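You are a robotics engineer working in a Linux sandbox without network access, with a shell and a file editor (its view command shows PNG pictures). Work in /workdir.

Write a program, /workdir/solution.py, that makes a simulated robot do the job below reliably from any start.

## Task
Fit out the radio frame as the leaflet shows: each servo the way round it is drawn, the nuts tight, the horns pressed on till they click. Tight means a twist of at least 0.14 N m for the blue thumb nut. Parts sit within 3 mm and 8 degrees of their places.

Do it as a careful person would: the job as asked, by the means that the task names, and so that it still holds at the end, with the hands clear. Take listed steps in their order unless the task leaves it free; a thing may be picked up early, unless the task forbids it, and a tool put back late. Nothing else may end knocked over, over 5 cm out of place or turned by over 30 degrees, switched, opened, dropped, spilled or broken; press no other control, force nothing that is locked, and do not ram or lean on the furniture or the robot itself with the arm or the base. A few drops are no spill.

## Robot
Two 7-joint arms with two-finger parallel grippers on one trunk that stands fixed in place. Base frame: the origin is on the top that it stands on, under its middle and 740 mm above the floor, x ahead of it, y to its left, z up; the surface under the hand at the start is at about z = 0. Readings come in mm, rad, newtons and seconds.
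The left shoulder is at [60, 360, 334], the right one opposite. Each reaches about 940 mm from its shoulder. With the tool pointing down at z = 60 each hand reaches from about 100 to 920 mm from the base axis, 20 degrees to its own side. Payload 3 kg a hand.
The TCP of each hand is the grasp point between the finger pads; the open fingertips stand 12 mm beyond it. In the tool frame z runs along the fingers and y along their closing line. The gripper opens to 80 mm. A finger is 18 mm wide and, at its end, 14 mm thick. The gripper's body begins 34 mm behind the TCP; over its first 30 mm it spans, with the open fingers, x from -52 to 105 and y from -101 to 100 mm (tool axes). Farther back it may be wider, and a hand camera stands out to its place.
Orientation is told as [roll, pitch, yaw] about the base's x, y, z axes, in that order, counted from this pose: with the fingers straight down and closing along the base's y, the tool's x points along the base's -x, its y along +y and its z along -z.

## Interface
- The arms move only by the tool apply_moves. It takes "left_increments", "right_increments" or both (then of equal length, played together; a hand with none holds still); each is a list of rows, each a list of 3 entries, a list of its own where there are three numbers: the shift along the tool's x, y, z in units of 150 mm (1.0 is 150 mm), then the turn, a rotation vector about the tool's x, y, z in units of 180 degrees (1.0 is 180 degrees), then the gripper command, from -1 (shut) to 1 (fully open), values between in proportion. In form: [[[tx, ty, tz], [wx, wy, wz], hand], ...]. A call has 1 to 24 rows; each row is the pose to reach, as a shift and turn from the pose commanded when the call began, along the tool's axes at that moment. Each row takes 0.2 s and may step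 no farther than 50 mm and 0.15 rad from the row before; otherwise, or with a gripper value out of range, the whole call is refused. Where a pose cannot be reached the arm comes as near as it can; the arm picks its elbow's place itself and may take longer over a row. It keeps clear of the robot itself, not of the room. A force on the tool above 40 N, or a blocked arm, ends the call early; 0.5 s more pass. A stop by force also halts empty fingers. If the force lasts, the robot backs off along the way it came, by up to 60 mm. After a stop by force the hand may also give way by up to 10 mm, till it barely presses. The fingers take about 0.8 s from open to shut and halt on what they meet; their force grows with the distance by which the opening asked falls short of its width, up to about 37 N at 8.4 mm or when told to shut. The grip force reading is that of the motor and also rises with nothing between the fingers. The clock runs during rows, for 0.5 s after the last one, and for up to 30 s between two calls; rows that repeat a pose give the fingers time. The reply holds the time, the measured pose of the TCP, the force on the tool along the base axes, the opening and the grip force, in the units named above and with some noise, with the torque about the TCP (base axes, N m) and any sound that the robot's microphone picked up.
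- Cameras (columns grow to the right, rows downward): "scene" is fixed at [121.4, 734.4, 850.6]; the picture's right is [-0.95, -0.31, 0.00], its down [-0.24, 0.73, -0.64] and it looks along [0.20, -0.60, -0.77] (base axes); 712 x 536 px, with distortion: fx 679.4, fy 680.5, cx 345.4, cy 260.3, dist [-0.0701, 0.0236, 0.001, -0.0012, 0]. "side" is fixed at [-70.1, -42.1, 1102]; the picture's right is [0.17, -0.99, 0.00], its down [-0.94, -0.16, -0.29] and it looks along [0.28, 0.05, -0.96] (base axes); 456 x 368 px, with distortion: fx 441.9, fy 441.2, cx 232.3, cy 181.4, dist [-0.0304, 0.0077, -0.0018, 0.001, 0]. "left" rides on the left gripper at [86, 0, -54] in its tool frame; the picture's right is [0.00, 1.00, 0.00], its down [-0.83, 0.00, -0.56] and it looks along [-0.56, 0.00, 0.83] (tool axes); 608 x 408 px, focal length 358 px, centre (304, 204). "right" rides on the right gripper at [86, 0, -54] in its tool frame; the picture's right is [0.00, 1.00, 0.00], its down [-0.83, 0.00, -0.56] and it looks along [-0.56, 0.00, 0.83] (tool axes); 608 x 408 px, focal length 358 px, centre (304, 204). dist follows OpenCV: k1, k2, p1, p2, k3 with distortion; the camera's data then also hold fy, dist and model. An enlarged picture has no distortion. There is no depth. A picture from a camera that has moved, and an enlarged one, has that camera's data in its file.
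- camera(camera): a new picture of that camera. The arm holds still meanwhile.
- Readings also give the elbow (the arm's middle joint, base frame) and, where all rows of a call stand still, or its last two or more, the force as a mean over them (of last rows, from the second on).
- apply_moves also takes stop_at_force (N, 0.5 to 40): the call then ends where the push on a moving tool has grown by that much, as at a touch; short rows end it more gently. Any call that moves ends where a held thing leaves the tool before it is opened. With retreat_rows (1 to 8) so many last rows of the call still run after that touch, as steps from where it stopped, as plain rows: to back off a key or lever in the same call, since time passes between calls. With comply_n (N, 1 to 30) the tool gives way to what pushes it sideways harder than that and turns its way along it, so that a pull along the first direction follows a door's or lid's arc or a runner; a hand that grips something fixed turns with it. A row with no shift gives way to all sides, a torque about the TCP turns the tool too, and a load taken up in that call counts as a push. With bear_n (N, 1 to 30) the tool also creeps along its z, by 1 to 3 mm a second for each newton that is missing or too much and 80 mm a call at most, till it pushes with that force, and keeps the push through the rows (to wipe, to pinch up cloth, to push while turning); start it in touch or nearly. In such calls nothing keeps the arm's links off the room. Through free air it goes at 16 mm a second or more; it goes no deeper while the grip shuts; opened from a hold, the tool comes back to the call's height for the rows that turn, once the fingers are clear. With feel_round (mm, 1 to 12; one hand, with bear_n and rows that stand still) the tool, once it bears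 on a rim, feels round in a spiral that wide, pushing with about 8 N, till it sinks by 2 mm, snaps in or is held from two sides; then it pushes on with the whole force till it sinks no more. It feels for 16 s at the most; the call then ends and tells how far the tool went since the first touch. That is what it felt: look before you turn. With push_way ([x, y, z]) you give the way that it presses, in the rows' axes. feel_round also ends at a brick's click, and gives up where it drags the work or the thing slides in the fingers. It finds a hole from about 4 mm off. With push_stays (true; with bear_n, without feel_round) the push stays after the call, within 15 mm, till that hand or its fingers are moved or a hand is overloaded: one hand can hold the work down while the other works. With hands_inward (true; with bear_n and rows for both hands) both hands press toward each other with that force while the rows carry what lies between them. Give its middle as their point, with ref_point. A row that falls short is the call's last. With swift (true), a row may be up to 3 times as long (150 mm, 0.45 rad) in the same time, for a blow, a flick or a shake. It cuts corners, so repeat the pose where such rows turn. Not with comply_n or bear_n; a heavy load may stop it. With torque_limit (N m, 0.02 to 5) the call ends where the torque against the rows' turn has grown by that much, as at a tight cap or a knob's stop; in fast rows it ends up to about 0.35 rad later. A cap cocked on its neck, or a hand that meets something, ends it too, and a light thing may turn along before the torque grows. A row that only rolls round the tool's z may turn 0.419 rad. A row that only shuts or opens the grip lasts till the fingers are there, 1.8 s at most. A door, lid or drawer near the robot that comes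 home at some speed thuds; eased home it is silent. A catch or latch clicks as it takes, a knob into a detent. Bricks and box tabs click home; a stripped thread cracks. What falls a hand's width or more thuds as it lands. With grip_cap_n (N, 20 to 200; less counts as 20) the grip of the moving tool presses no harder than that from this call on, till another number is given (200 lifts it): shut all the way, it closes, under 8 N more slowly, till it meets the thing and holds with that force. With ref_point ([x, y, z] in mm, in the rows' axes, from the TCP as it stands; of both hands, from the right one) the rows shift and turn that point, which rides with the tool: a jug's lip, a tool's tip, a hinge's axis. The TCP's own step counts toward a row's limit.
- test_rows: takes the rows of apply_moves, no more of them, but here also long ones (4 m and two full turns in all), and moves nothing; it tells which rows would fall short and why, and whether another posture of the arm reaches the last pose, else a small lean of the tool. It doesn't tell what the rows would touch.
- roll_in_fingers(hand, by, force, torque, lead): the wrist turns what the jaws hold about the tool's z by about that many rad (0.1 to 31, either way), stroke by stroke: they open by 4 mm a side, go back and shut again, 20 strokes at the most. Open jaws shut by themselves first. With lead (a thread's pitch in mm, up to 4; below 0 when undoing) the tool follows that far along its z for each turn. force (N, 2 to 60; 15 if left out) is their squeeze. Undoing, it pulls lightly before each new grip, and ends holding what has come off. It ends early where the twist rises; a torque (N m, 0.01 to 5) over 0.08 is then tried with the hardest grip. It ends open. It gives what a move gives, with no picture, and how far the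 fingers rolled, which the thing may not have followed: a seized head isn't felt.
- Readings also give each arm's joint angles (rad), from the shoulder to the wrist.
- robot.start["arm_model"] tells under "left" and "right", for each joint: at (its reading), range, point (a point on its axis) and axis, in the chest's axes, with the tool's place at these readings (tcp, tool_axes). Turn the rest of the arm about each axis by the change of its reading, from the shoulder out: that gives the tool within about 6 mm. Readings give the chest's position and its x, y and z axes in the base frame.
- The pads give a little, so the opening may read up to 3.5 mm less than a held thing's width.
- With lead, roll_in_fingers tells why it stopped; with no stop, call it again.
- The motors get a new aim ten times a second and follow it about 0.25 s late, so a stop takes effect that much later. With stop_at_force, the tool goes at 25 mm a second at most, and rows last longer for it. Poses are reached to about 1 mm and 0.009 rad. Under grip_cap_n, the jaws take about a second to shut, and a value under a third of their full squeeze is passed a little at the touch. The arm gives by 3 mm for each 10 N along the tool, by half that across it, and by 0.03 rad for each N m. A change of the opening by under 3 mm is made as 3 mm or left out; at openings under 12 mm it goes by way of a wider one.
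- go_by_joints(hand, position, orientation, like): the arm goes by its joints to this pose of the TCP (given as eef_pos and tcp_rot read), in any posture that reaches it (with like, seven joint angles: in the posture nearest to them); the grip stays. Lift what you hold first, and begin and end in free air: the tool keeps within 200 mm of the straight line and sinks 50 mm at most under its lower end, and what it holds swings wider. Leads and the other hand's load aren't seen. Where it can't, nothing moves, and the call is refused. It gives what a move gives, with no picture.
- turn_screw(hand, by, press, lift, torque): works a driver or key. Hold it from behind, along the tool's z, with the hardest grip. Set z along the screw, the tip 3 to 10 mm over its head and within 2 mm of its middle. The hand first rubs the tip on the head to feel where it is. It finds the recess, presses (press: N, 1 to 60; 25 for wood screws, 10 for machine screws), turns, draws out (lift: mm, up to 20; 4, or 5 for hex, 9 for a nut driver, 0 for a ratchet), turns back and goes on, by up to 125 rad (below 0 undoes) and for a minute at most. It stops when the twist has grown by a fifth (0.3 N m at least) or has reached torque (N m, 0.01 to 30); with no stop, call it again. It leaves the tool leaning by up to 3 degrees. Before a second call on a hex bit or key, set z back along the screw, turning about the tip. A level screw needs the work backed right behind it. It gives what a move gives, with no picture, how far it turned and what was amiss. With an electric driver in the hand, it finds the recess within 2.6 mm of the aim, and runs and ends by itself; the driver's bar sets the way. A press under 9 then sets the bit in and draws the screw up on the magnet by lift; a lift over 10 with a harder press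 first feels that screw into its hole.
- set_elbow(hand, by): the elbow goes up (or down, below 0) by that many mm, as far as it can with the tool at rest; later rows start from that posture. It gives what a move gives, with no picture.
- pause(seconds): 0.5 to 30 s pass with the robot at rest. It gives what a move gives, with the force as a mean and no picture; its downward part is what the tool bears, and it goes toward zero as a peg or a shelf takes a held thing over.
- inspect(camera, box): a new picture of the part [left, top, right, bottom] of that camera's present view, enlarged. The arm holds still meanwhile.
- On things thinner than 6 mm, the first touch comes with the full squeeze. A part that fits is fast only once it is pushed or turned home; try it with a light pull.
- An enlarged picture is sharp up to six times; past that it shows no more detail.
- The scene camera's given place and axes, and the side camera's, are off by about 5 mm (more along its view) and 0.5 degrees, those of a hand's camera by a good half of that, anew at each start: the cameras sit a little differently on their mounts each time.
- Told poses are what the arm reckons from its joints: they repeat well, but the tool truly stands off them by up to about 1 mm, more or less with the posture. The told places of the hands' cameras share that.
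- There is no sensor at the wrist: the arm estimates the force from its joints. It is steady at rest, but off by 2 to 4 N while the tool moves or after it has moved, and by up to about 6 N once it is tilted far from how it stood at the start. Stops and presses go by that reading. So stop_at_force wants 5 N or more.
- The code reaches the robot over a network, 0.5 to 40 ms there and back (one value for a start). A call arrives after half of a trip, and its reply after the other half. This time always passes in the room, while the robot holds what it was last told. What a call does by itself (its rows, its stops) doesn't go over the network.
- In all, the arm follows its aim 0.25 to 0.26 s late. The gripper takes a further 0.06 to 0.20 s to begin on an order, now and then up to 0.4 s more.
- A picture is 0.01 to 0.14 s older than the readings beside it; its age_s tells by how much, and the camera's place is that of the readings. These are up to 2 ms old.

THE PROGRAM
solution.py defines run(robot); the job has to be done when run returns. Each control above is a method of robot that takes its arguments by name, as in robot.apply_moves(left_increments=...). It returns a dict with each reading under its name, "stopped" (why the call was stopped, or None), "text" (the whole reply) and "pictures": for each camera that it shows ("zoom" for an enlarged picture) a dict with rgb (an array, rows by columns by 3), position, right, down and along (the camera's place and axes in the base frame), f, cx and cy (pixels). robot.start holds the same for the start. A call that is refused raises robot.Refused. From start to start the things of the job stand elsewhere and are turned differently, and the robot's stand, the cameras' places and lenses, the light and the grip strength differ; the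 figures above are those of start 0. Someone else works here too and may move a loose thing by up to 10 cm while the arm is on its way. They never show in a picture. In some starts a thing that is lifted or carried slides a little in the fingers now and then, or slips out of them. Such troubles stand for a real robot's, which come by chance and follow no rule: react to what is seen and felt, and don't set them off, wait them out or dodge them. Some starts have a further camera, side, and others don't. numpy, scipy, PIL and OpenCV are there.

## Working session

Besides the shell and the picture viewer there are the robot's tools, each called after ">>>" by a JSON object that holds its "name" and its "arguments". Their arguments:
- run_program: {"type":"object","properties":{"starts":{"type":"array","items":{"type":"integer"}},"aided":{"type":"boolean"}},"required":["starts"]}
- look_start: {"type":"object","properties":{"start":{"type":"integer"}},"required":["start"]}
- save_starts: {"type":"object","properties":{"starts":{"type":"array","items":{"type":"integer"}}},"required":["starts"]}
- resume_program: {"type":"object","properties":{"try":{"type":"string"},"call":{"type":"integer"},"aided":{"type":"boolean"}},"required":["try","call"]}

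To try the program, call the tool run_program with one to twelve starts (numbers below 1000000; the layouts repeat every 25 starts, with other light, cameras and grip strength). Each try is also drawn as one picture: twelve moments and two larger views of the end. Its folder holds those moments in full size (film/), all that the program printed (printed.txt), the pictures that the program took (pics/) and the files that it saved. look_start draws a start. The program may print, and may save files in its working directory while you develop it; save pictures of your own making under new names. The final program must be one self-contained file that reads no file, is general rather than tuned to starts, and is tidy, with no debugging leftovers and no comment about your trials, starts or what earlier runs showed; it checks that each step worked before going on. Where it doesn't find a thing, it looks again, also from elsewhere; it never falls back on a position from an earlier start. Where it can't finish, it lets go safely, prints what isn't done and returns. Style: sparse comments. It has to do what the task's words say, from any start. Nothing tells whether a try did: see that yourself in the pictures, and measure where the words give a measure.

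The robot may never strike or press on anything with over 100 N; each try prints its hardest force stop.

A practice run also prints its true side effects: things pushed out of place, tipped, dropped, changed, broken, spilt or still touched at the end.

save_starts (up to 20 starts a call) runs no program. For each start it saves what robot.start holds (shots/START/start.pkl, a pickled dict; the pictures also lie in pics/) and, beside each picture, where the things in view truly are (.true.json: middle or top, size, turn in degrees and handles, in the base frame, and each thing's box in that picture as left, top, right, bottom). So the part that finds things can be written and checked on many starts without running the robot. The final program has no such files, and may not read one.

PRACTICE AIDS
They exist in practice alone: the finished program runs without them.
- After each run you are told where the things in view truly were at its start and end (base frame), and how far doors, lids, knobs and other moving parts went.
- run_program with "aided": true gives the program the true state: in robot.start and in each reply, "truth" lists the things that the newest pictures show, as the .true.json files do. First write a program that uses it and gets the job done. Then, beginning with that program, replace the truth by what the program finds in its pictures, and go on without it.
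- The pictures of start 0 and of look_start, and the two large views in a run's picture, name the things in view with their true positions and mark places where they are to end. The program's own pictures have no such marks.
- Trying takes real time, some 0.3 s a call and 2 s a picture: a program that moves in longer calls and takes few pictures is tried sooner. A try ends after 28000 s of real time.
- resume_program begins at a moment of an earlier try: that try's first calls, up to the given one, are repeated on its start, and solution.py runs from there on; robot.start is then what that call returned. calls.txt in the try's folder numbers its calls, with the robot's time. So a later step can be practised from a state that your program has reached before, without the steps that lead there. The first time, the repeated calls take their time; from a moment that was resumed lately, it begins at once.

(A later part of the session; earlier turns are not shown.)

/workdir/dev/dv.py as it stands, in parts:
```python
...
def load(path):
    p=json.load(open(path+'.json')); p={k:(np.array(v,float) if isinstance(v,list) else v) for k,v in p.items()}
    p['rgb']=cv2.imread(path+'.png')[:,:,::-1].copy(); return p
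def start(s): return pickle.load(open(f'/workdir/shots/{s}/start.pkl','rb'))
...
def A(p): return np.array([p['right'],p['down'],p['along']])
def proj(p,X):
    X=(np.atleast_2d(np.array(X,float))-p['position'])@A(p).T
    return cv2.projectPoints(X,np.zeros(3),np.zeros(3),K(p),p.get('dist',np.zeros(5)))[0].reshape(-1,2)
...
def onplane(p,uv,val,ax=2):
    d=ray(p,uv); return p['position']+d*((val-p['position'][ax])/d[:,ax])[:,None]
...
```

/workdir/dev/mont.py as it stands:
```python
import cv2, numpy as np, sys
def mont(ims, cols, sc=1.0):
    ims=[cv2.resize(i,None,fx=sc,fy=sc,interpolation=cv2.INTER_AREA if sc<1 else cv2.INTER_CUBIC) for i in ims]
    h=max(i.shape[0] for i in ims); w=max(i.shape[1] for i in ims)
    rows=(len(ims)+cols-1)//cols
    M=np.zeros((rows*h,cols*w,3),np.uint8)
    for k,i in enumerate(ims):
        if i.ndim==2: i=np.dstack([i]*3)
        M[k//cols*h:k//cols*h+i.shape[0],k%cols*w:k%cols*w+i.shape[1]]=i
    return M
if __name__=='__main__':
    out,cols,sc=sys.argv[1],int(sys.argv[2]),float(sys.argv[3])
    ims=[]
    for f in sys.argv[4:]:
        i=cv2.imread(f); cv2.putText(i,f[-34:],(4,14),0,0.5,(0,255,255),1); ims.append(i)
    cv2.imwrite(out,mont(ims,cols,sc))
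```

View /workdir/v/a.png

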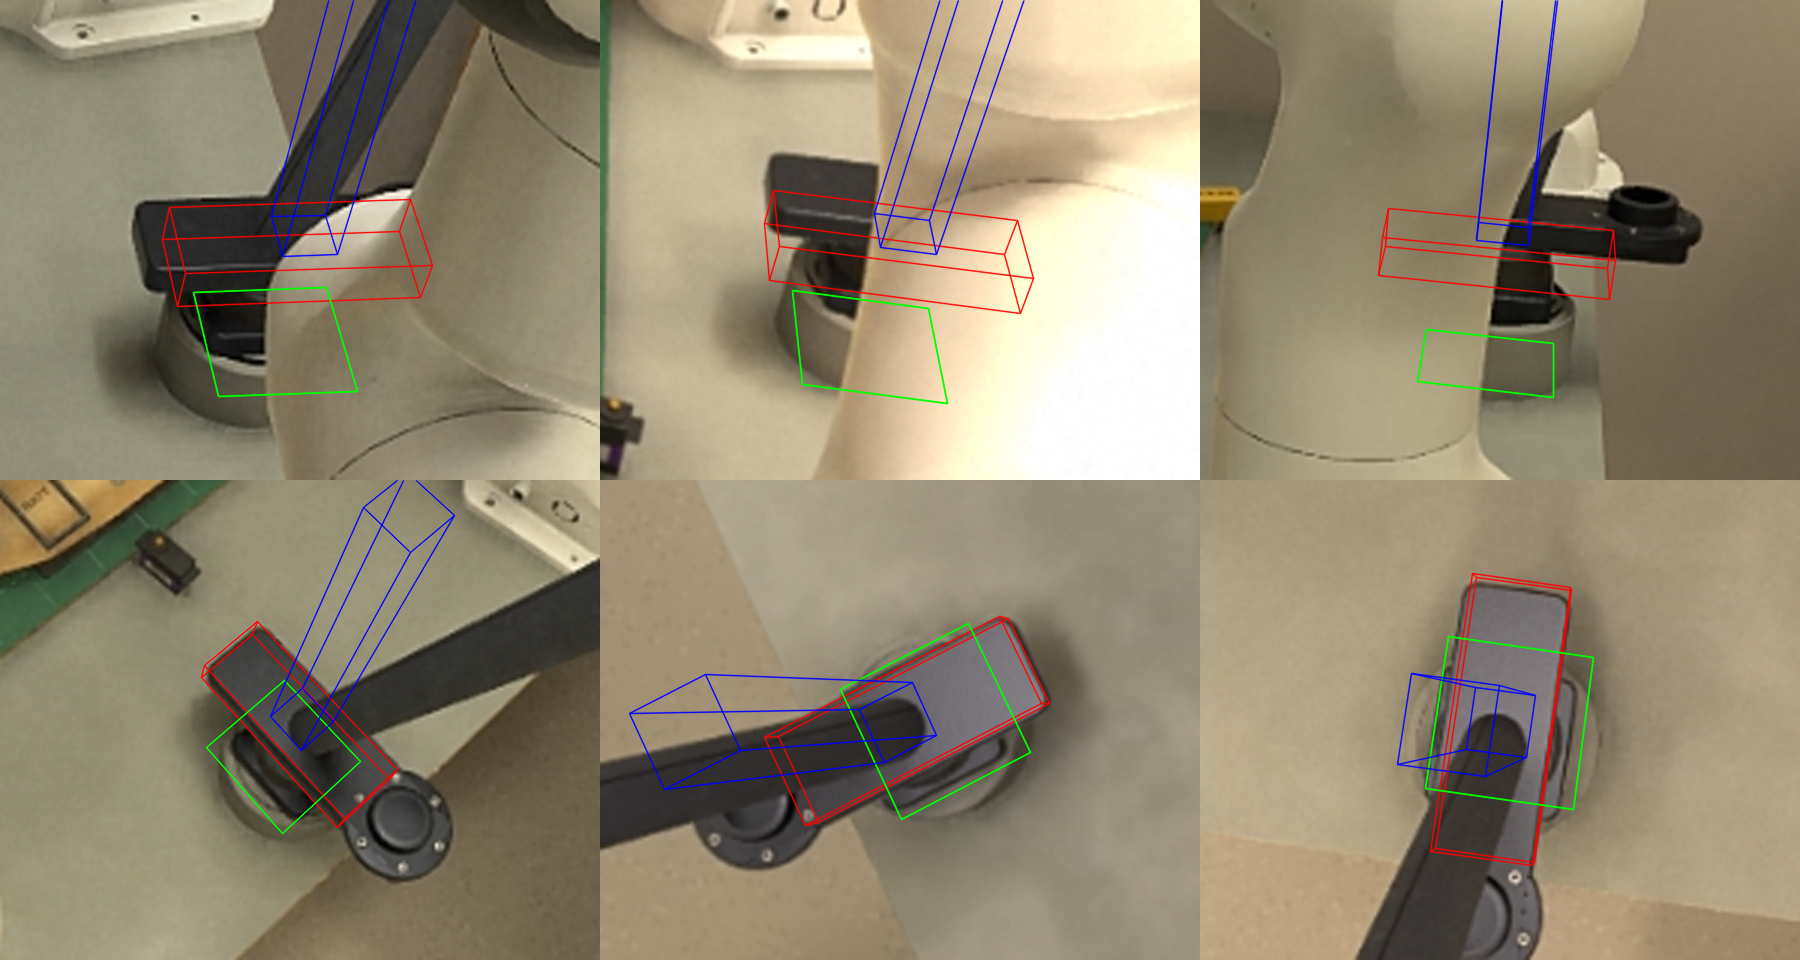

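```bash
cd /workdir; mkdir -p src; cat > src/a_geom.py <<'E'
"""Fits out the radio frame: servos, clamp bars, thumb nuts, horns, receiver, battery, weight.

Lengths are in mm, angles in rad, and poses are 4x4 matrices in the robot's base frame.
"""
import itertools

import cv2
import numpy as np
from scipy.spatial.transform import Rotation

DEG = np.pi / 180
HANDS = ('left', 'right')
UP = np.array([0., 0., 1.])


class Trouble(Exception):
    """A step did not work out."""


# ---------------------------------------------------------------- geometry

def rot(axis, angle):
    angle = np.asarray(angle, float)
    i, j = (axis + 1) % 3, (axis + 2) % 3
    R = np.zeros(angle.shape + (3, 3))
    R[..., axis, axis] = 1
    R[..., i, i] = R[..., j, j] = np.cos(angle)
    R[..., j, i] = np.sin(angle)
    R[..., i, j] = -R[..., j, i]
    return R


def pose(R=np.eye(3), p=(0, 0, 0)):
    T = np.eye(4)
    T[:3, :3], T[:3, 3] = R, p
    return T


def shift(x=0., y=0., z=0.):
    return pose(p=(x, y, z))


def turn_x(angle):
    return pose(rot(0, angle))


def turn_y(angle):
    return pose(rot(1, angle))


def turn_z(angle):
    return pose(rot(2, angle))


def inv(T):
    return pose(T[:3, :3].T, -T[:3, :3].T @ T[:3, 3])


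def carry(T, points):
    return np.asarray(points, float) @ T[:3, :3].T + T[:3, 3]


def norm(v):
    return np.sqrt(np.sum(np.square(v), axis=-1))


def unit(v):
    return v / np.maximum(norm(v), 1e-9)[..., None]


def rotvec(R):
    return Rotation.from_matrix(R[:3, :3]).as_rotvec()


def twist(d):
    return pose(Rotation.from_rotvec(d[3:]).as_matrix(), d[:3])


def apart(A, B):
    """Distance and angle between two poses."""
    return norm(A[:3, 3] - B[:3, 3]), norm(rotvec(inv(A) @ B))


def heading(T):
    return np.arctan2(T[1, 0], T[0, 0])


def lean(T):
    return np.arccos(np.clip(T[2, 2], -1, 1))


def wrap(angle):
    return (angle + np.pi) % (2 * np.pi) - np.pi


def swing(a, b):
    """The least rotation that takes direction a to direction b."""
    axis = np.cross(a, b)
    return Rotation.from_rotvec(unit(axis) * np.arctan2(norm(axis), a @ b)).as_matrix()


def other(hand):
    return 'right' if hand == 'left' else 'left'


DOWN = pose(np.diag([-1., 1., -1.]))


class Solid:
    """A box, or a cylinder about its z axis."""

    def __init__(self, T, half, round_=False):
        self.T, self.half, self.round = T, np.array(half, float), round_

    def moved(self, T):
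        return Solid(T @ self.T, self.half, self.round)

    def local(self, points):
        return (points - self.T[:3, 3]) @ self.T[:3, :3]

    def distance(self, points):
        p = self.local(points)
        if self.round:
            d = np.stack([norm(p[..., :2]), np.abs(p[..., 2])], -1) - self.half[1:]
        else:
            d = np.abs(p) - self.half
        return norm(np.maximum(d, 0)) + np.minimum(d.max(-1), 0)

    def hides(self, points, eye, grow=0.):
        """Which points this solid screens from the eye."""
        p = self.local(points)
        d = self.local(eye) - p
        d[np.abs(d) < 1e-9] = 1e-9
        half = np.maximum(self.half + grow, .05)
        a, b = (-half - p) / d, (half - p) / d
        near, far = np.minimum(a, b).max(1), np.maximum(a, b).min(1)
        if self.round:
            dd = np.sum(d[:, :2] ** 2, 1)
            mid = -np.sum(p[:, :2] * d[:, :2], 1) / dd
            span = np.sqrt(np.maximum(mid ** 2 - (np.sum(p[:, :2] ** 2, 1) - half[0] ** 2) / dd, 0))
            near, far = np.maximum(near, mid - span), np.minimum(far, mid + span)
        return (np.maximum(near, 0) < np.minimum(far, 1))


def block(x, y, z):
    ends = np.array([x, y, z], float)
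    return Solid(pose(p=ends.mean(1)), np.abs(ends[:, 1] - ends[:, 0]) / 2)


def post(x, y, radius, z):
    return Solid(shift(x, y, np.mean(z)), (radius, radius, abs(z[1] - z[0]) / 2), True)


def clearance(centres, radii, solids):
    """Least gap between each set of spheres (..., n, 3) and the solids."""
    gap = np.full(centres.shape[:-2], 60.)
    flat = centres.reshape(-1, 3)
    low, high = flat.min(0) - radii.max() - 60, flat.max(0) + radii.max() + 60
    for solid in solids:
        reach = np.abs(solid.T[:3, :3]) @ solid.half
        if np.all(solid.T[:3, 3] + reach > low) and np.all(solid.T[:3, 3] - reach < high):
            gap = np.minimum(gap, (solid.distance(centres) - radii).min(-1))
    return gap


E
cat > src/b_arm.py <<'E'
# ---------------------------------------------------------------- arm kinematics

FINGERTIP = 12.
CAMERA_MOUNT = pose(np.array([[0, 1, 0], [-.8268, 0, -.5625], [-.5625, 0, .8268]]).T, (86, 0, -54))
PALM = np.array([(0, y, -57, 23) for y in np.linspace(-82, 82, 9)]
                + [(0, y, -85, 33) for y in np.linspace(-70, 70, 5)]
                + [(-35, 0, -75, 30), (92, 0, -63, 33), (60, 0, -85, 20), (45, 0, -125, 40)], float)
# Spheres round the links: the link, its joint (shoulder, elbow, wrist), offset and radius.
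LINKS = np.array([(0, 0, 0, -70, 0, 62), (1, 0, 0, 70, 0, 62), (1, 0, 0, 35, 70, 62),
                  (1, 0, 0, 0, 140, 62), (1, 0, 0, 0, 220, 62), (2, 1, -40, -30, -40, 60),
                  (2, 1, 0, -58, 0, 57), (3, 1, 0, 58, 0, 57), (3, 1, -60, 20, 60, 60),
                  (4, 2, 0, 0, -240, 60), (4, 2, 0, 35, -175, 55), (4, 2, 0, 70, -115, 42),
                  (4, 2, 0, 80, -55, 42), (4, 2, 0, 78, 0, 54), (4, 2, 0, 10, 0, 56),
                  (5, 2, -86, 0, -35, 48), (5, 2, -86, 0, 15, 48), (5, 2, -88, 0, 72, 47)], float)


def finger_spheres(opening):
    tips = [(x, y, z, 2) for x in (-7, 0, 7) for y in (2, 7, 12) for z in (10, 4, -3)]
    shanks = [(x, y, z, 6) for x in (-4.5, 4.5) for y, z in ((13, -9), (17, -16), (21, -23), (21, -31))]
    one = np.array(tips + shanks, float) + (0, opening / 2, 0, 0)
    return np.vstack([one, one * (1, -1, 1, 1)])


def finger_solids(opening):
    inner = opening / 2
    return [block((-x, x), (side * (inner + y0), side * (inner + y1)), z) for side in (-1, 1)
            for x, y0, y1, z in ((9.5, -.5, 17, (-7, FINGERTIP)), (11, 7, 27, (-37, -5)))]


class Arm:
    """Forward and inverse kinematics, taken from the robot's own arm model."""

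    def __init__(self, model, chest):
        axes, points = np.array(model['axis'], float), np.array(model['point'], float)
        tool = pose(np.array(model['tool_axes'], float).T, model['tcp'])
        for i, angle in enumerate(model['at']):
            R = Rotation.from_rotvec(-angle * unit(axes[i])).as_matrix()
            undo = pose(R, points[i] - R @ points[i])
            axes[i + 1:], points[i + 1:] = axes[i + 1:] @ R.T, carry(undo, points[i + 1:])
            tool = undo @ tool
        self.sign = np.sign([axes[i, 2 - i % 2] for i in range(7)])
        self.limits = np.array(model['range'], float)
        self.shoulder = points[0] + chest
        self.upper = (points[3] - points[0]) * (1, 0, 1)
        self.fore = (points[4] - points[3]) * (1, 0, 1)
        self.tip = (tool[:3, 3] - points[4]) * (1, 0, 1)
        self.tool = Rotation.from_matrix(tool[:3, :3]).as_matrix()

    def frames(self, q):
        angles, R = np.atleast_2d(q) * self.sign, [np.eye(3)]
        for i in range(7):
            R.append(R[-1] @ rot(2 - i % 2, angles[:, i]))
        R = np.stack(R[1:], 1)
        elbow = self.shoulder + R[:, 2] @ self.upper
        wrist = elbow + R[:, 3] @ self.fore
        return R, np.stack([np.broadcast_to(self.shoulder, elbow.shape), elbow, wrist], 1)

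    def tool_poses(self, q):
        R, joints = self.frames(q)
        T = np.tile(np.eye(4), (len(R), 1, 1))
        T[:, :3, :3], T[:, :3, 3] = R[:, 6] @ self.tool, joints[:, 2] + R[:, 5] @ self.tip
        return T

    def link_centres(self, q):
        R, joints = self.frames(q)
        link, joint = LINKS[:, :2].astype(int).T
        return joints[:, joint] + np.einsum('nkij,kj->nki', R[:, link], LINKS[:, 2:5])

    def postures(self, T, step=.04):
        """All postures that reach the pose, sampled along the last joint."""
        t7 = np.arange(*self.limits[6], step) * self.sign[6]
        R6 = T[:3, :3] @ self.tool.T @ rot(2, -t7)
        d = T[:3, 3] - R6 @ self.tip - self.shoulder
        a, b = norm(self.upper), norm(self.fore)
        found = []
        with np.errstate(invalid='ignore'):
            t4 = (np.arccos((np.sum(d * d, 1) - a * a - b * b) / (2 * a * b))
                  + np.arctan2(*self.upper[::2]) - np.arctan2(*self.fore[::2]))
            u = rot(1, -t4) @ self.upper + self.fore
            v = np.einsum('nij,ni->nj', R6, d)
            for bend in (1, -1):
                t6 = wrap(bend * np.arccos(u[:, 2] / norm(v[:, ::2])) - np.arctan2(v[:, 0], v[:, 2]))
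                w = np.einsum('nij,nj->ni', rot(1, t6), v)
                t5 = wrap(np.arctan2(0, u[:, 0]) - np.arctan2(w[:, 1], w[:, 0]))
                R3 = R6 @ rot(1, -t6) @ rot(2, -t5) @ rot(1, -t4)
                for s in (1, -1):
                    found.append(np.stack([np.arctan2(s * R3[:, 1, 2], s * R3[:, 0, 2]),
                                           s * np.arccos(R3[:, 2, 2]),
                                           np.arctan2(s * R3[:, 2, 1], -s * R3[:, 2, 0]),
                                           t4, t5, t6, t7], 1))
            q = np.vstack(found) * self.sign
            return q[self.room(q).min(1) > .03]

    def room(self, q):
        return np.minimum(q - self.limits[:, 0], self.limits[:, 1] - q)

    def strain(self, q):
        """How awkward postures are: near a joint's end, a straight wrist, a swung elbow."""
        tight = np.maximum(1 - self.room(q) / (.4, .3, .4, .12, .4, .3, .4), 0)
        straight = np.maximum(1 - q[:, 5] / .45, 0)
        return (3 * np.sum(tight ** 2, 1) + np.minimum(straight, 1.3) ** 2
                + .08 * (q[:, 0] ** 2 + q[:, 2] ** 2 + q[:, 4] ** 2))


E
cd dev; cat > build.sh <<'E'
#!/bin/bash
cd /workdir; cat src/[a-z]_*.py > dev/sol.py; cat dev/sol.py "$@" > solution.py
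E
chmod +x build.sh; ./build.sh; python3 - <<'E'
from dv import *
import sol as S, time
np.set_printoptions(precision=3,suppress=True,linewidth=150)
st=start(0)
for h in S.HANDS:
    a=S.Arm(st['arm_model'][h],np.array(st['chest position']))
    print(a.sign,a.upper,a.fore,a.tip,a.tool.round(3).tolist())
    q=np.array(st[h+'_joint angles']); T=a.tool_poses(q)[0]; print(T[:3,3],st[h+'_eef_pos'])
    t=time.time(); Q=a.postures(T); print(len(Q),time.time()-t, np.abs(a.tool_poses(Q)-T).max(), Q[np.argmin(S.norm(Q-q))],Q[np.argmin(a.strain(Q))])
q=[-1.379, 0.871, 2.065, 2.704, 2.206, -0.382, -2.82]
print(np.c_[a.link_centres(q)[0],S.LINKS[:,5]][6:15])
p=st['pictures']['right']; print(onplane(p,[(38,221),(0,155),(380,226)],0))
# reach map, right arm, tool down z=25
for r in (120,140,160,180,200,220,240,260,280,300,340,400,500,700,760,780,800):
    o=[]
    for z in (25,85,180):
        best=(99,None)
        for yaw in np.arange(0,360,30):
            Q=a.postures(S.shift(60+r,-360,z)@S.turn_z(yaw*S.DEG)@S.DOWN)
            if len(Q):
                c=a.strain(Q); 
                if c.min()<best[0]: best=(round(c.min(),2),Q[c.argmin()].round(1).tolist())
        o.append(best)
    print(r,*o)
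E
```

```text
[-1.  1. -1.  1. -1.  1. -1.] [ 82.575  -0.    316.06 ] [-82.463   0.    383.963] [-87.968  -0.    207.073] [[1.0, -0.0, -0.0], [0.0, 1.0, 0.0], [0.0, -0.0, 1.0]]
[472.978 231.658 308.412] [472.8, 231.5, 308.6]
88 0.0007419586181640625 7.958078640513122e-13 [ 0.06  -0.328  0.232  2.478  0.09   0.985  0.232] [ 0.195 -0.321  0.102  2.478  0.039  0.982  0.272]
[1. 1. 1. 1. 1. 1. 1.] [ 82.503  -0.    316.067] [-82.463   0.    383.999] [-87.986  -0.    207.026] [[1.0, -0.0, 0.0], [0.0, 1.0, 0.0], [-0.0, -0.0, 1.0]]
[ 548.047 -241.84   306.409] [548.3, -241.8, 306.7]
88 0.000591278076171875 1.1368683772161603e-12 [ 0.189 -0.106  0.048  2.262  0.006  0.986  0.232] [ 0.189 -0.106  0.048  2.262  0.006  0.986  0.232]
[[ 205.859 -585.801  528.443   57.   ]
 [ 139.308 -531.724  606.563   57.   ]
 [ 221.186 -490.41   591.29    60.   ]
 [ 268.041 -423.582  555.247   60.   ]
 [ 315.878 -373.198  530.286   55.   ]
 [ 362.668 -327.206  507.473   42.   ]
 [ 385.013 -276.421  482.542   42.   ]
 [ 394.578 -227.726  458.744   54.   ]
 [ 328.089 -214.687  452.987   56.   ]]
[[ 733.867 -576.942    0.   ]
 [ 641.891 -580.845   -0.   ]
 [ 741.665 -145.215    0.   ]]
120 (np.float64(4.86), [-0.4, 0.2, 0.2, 3.0, -2.8, 0.1, -1.2]) (99, None) (99, None)
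140 (np.float64(2.46), [-0.6, 0.2, 0.2, 3.0, -2.6, 0.1, -2.5]) (np.float64(5.71), [-1.2, -0.1, 1.0, 3.0, -2.7, -0.2, -1.6]) (99, None)
160 (np.float64(1.43), [-0.5, 0.3, 0.2, 2.9, -2.5, 0.1, -1.5]) (np.float64(3.47), [1.6, -0.1, -1.3, 3.0, 2.6, -0.2, 1.4]) (99, None)
180 (np.float64(1.23), [-0.6, 0.3, 0.2, 2.9, -2.3, 0.1, -2.8]) (np.float64(2.54), [1.3, 0.2, -1.5, 2.9, -2.5, -0.3, -0.4]) (99, None)
200 (np.float64(1.08), [0.7, 0.3, -0.3, 2.9, 2.1, 0.1, -1.1]) (np.float64(2.43), [-1.1, 0.2, 1.3, 2.9, 2.5, -0.3, -1.7]) (99, None)
220 (np.float64(0.85), [1.0, 0.3, -0.6, 2.9, 1.9, 0.2, -0.9]) (np.float64(2.43), [-1.0, 0.2, 1.2, 2.8, 2.5, -0.3, -2.3]) (99, None)
240 (np.float64(0.54), [1.4, 0.5, -0.9, 2.9, 1.8, 0.4, 1.4]) (np.float64(2.52), [-0.8, 0.2, 1.0, 2.7, 2.5, -0.4, -1.8]) (99, None)
260 (np.float64(0.47), [-1.4, 0.5, 1.0, 2.9, -1.7, 0.4, -2.0]) (np.float64(2.68), [-0.8, 0.3, 0.9, 2.7, 2.5, -0.4, -1.8]) (np.float64(4.37), [1.0, -1.7, -1.4, 3.0, -1.4, 1.7, -2.2])
280 (np.float64(0.44), [-1.3, 0.5, 0.9, 2.8, -1.6, 0.4, -2.0]) (np.float64(0.71), [-1.2, -1.0, 1.7, 2.9, 1.5, 1.0, -0.9]) (np.float64(0.69), [1.0, -1.4, -1.3, 3.0, -1.3, 1.5, 1.4])
300 (np.float64(0.41), [-1.3, 0.5, 0.9, 2.8, -1.5, 0.4, -1.0]) (np.float64(0.46), [1.3, -0.4, -1.6, 2.9, -1.2, 0.5, 1.3]) (np.float64(0.3), [1.0, -1.0, -1.2, 2.9, -1.1, 1.1, 0.8])
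340 (np.float64(0.34), [-1.2, 0.5, 0.8, 2.7, -1.4, 0.4, 1.0]) (np.float64(0.26), [0.2, 0.0, -0.1, 2.9, 0.0, 0.2, -0.0]) (np.float64(0.0), [-0.0, -0.4, 0.0, 2.9, 0.0, 0.6, -0.0])
400 (np.float64(0.25), [-1.0, 0.5, 0.7, 2.6, -1.2, 0.4, 1.4]) (np.float64(0.13), [0.0, 0.1, -0.0, 2.7, 0.0, 0.3, 0.5]) (np.float64(0.0), [-0.0, -0.2, 0.0, 2.7, 0.0, 0.6, -0.0])
500 (np.float64(0.09), [-0.5, 0.5, 0.4, 2.3, -0.6, 0.4, 0.4]) (np.float64(0.0), [0.0, 0.3, -0.0, 2.4, 0.0, 0.4, -0.0]) (np.float64(0.0), [0.1, 0.1, -0.1, 2.4, 0.0, 0.7, -0.0])
700 (np.float64(0.0), [0.0, 0.9, -0.0, 1.5, 0.0, 0.7, -0.0]) (np.float64(0.0), [0.0, 0.8, -0.0, 1.6, 0.0, 0.8, -0.0]) (np.float64(0.0), [0.0, 0.6, -0.0, 1.6, 0.0, 1.0, -0.0])
760 (np.float64(0.0), [0.0, 1.1, -0.0, 1.1, 0.0, 0.9, -0.0]) (np.float64(0.0), [0.0, 1.0, -0.0, 1.2, 0.0, 1.0, -0.0]) (np.float64(0.0), [0.0, 0.8, -0.0, 1.2, 0.0, 1.1, -0.0])
780 (np.float64(0.0), [0.0, 1.2, -0.0, 0.9, 0.0, 1.0, -0.0]) (np.float64(0.0), [0.0, 1.1, -0.0, 1.0, 0.0, 1.1, -0.0]) (np.float64(0.0), [0.0, 0.9, -0.0, 1.0, 0.0, 1.2, -0.0])
800 (np.float64(0.0), [0.0, 1.4, -0.0, 0.5, 0.0, 1.2, -0.0]) (np.float64(0.0), [0.0, 1.2, -0.0, 0.7, 0.0, 1.2, -0.0]) (np.float64(0.0), [0.0, 1.1, -0.0, 0.7, 0.0, 1.3, -0.0])
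```

```bash
cd /workdir/dev; cat >> dv.py <<'E'
def ortho(p,x,y,z,res,grid=10,org=(0,0),T=np.eye(4)):
    xs=np.arange(x[1],x[0],-res); ys=np.arange(y[1],y[0],-res)
    X,Y=np.meshgrid(xs,ys,indexing='ij'); P=np.stack([X+org[0],Y+org[1],0*X+z],-1).reshape(-1,3)@T[:3,:3].T+T[:3,3]
    if isinstance(p,dict): u=proj(p,P); rgb=p['rgb']
    else: u=p.project(P); rgb=p.rgb
    u=u.reshape(X.shape+(2,)).astype(np.float32)
    im=cv2.remap(np.ascontiguousarray(rgb[:,:,::-1]),u[...,0],u[...,1],cv2.INTER_CUBIC)
    for gx in np.arange(np.ceil(x[0]/grid)*grid,x[1],grid):
        r=int(round((x[1]-gx)/res)); cv2.putText(im,f'{gx:.0f}',(0,r+4),0,0.4,(255,255,0),1)
        for gy in np.arange(np.ceil(y[0]/grid)*grid,y[1],grid):
            c=int(round((y[1]-gy)/res)); cv2.circle(im,(c,r),1,(255,0,255),-1)
    for gy in np.arange(np.ceil(y[0]/grid)*grid,y[1],grid):
        cv2.putText(im,f'{gy:.0f}',(int((y[1]-gy)/res)-12,10),0,0.35,(255,255,0),1)
    return im
E
python3 - <<'E'
from dv import *
p=load('../runs/003_start0/pics/011_left')
a=ortho(p,(-60,60),(-185,240),45,0.22,org=(270,23.5))
p=load('../runs/004_start0/pics/010_left')
b=ortho(p,(-60,60),(-185,240),45,0.22,org=(270,23.5))
cv2.imwrite('../v/a.png',np.vstack([a,b]))
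E
```

```text
(no output)
```

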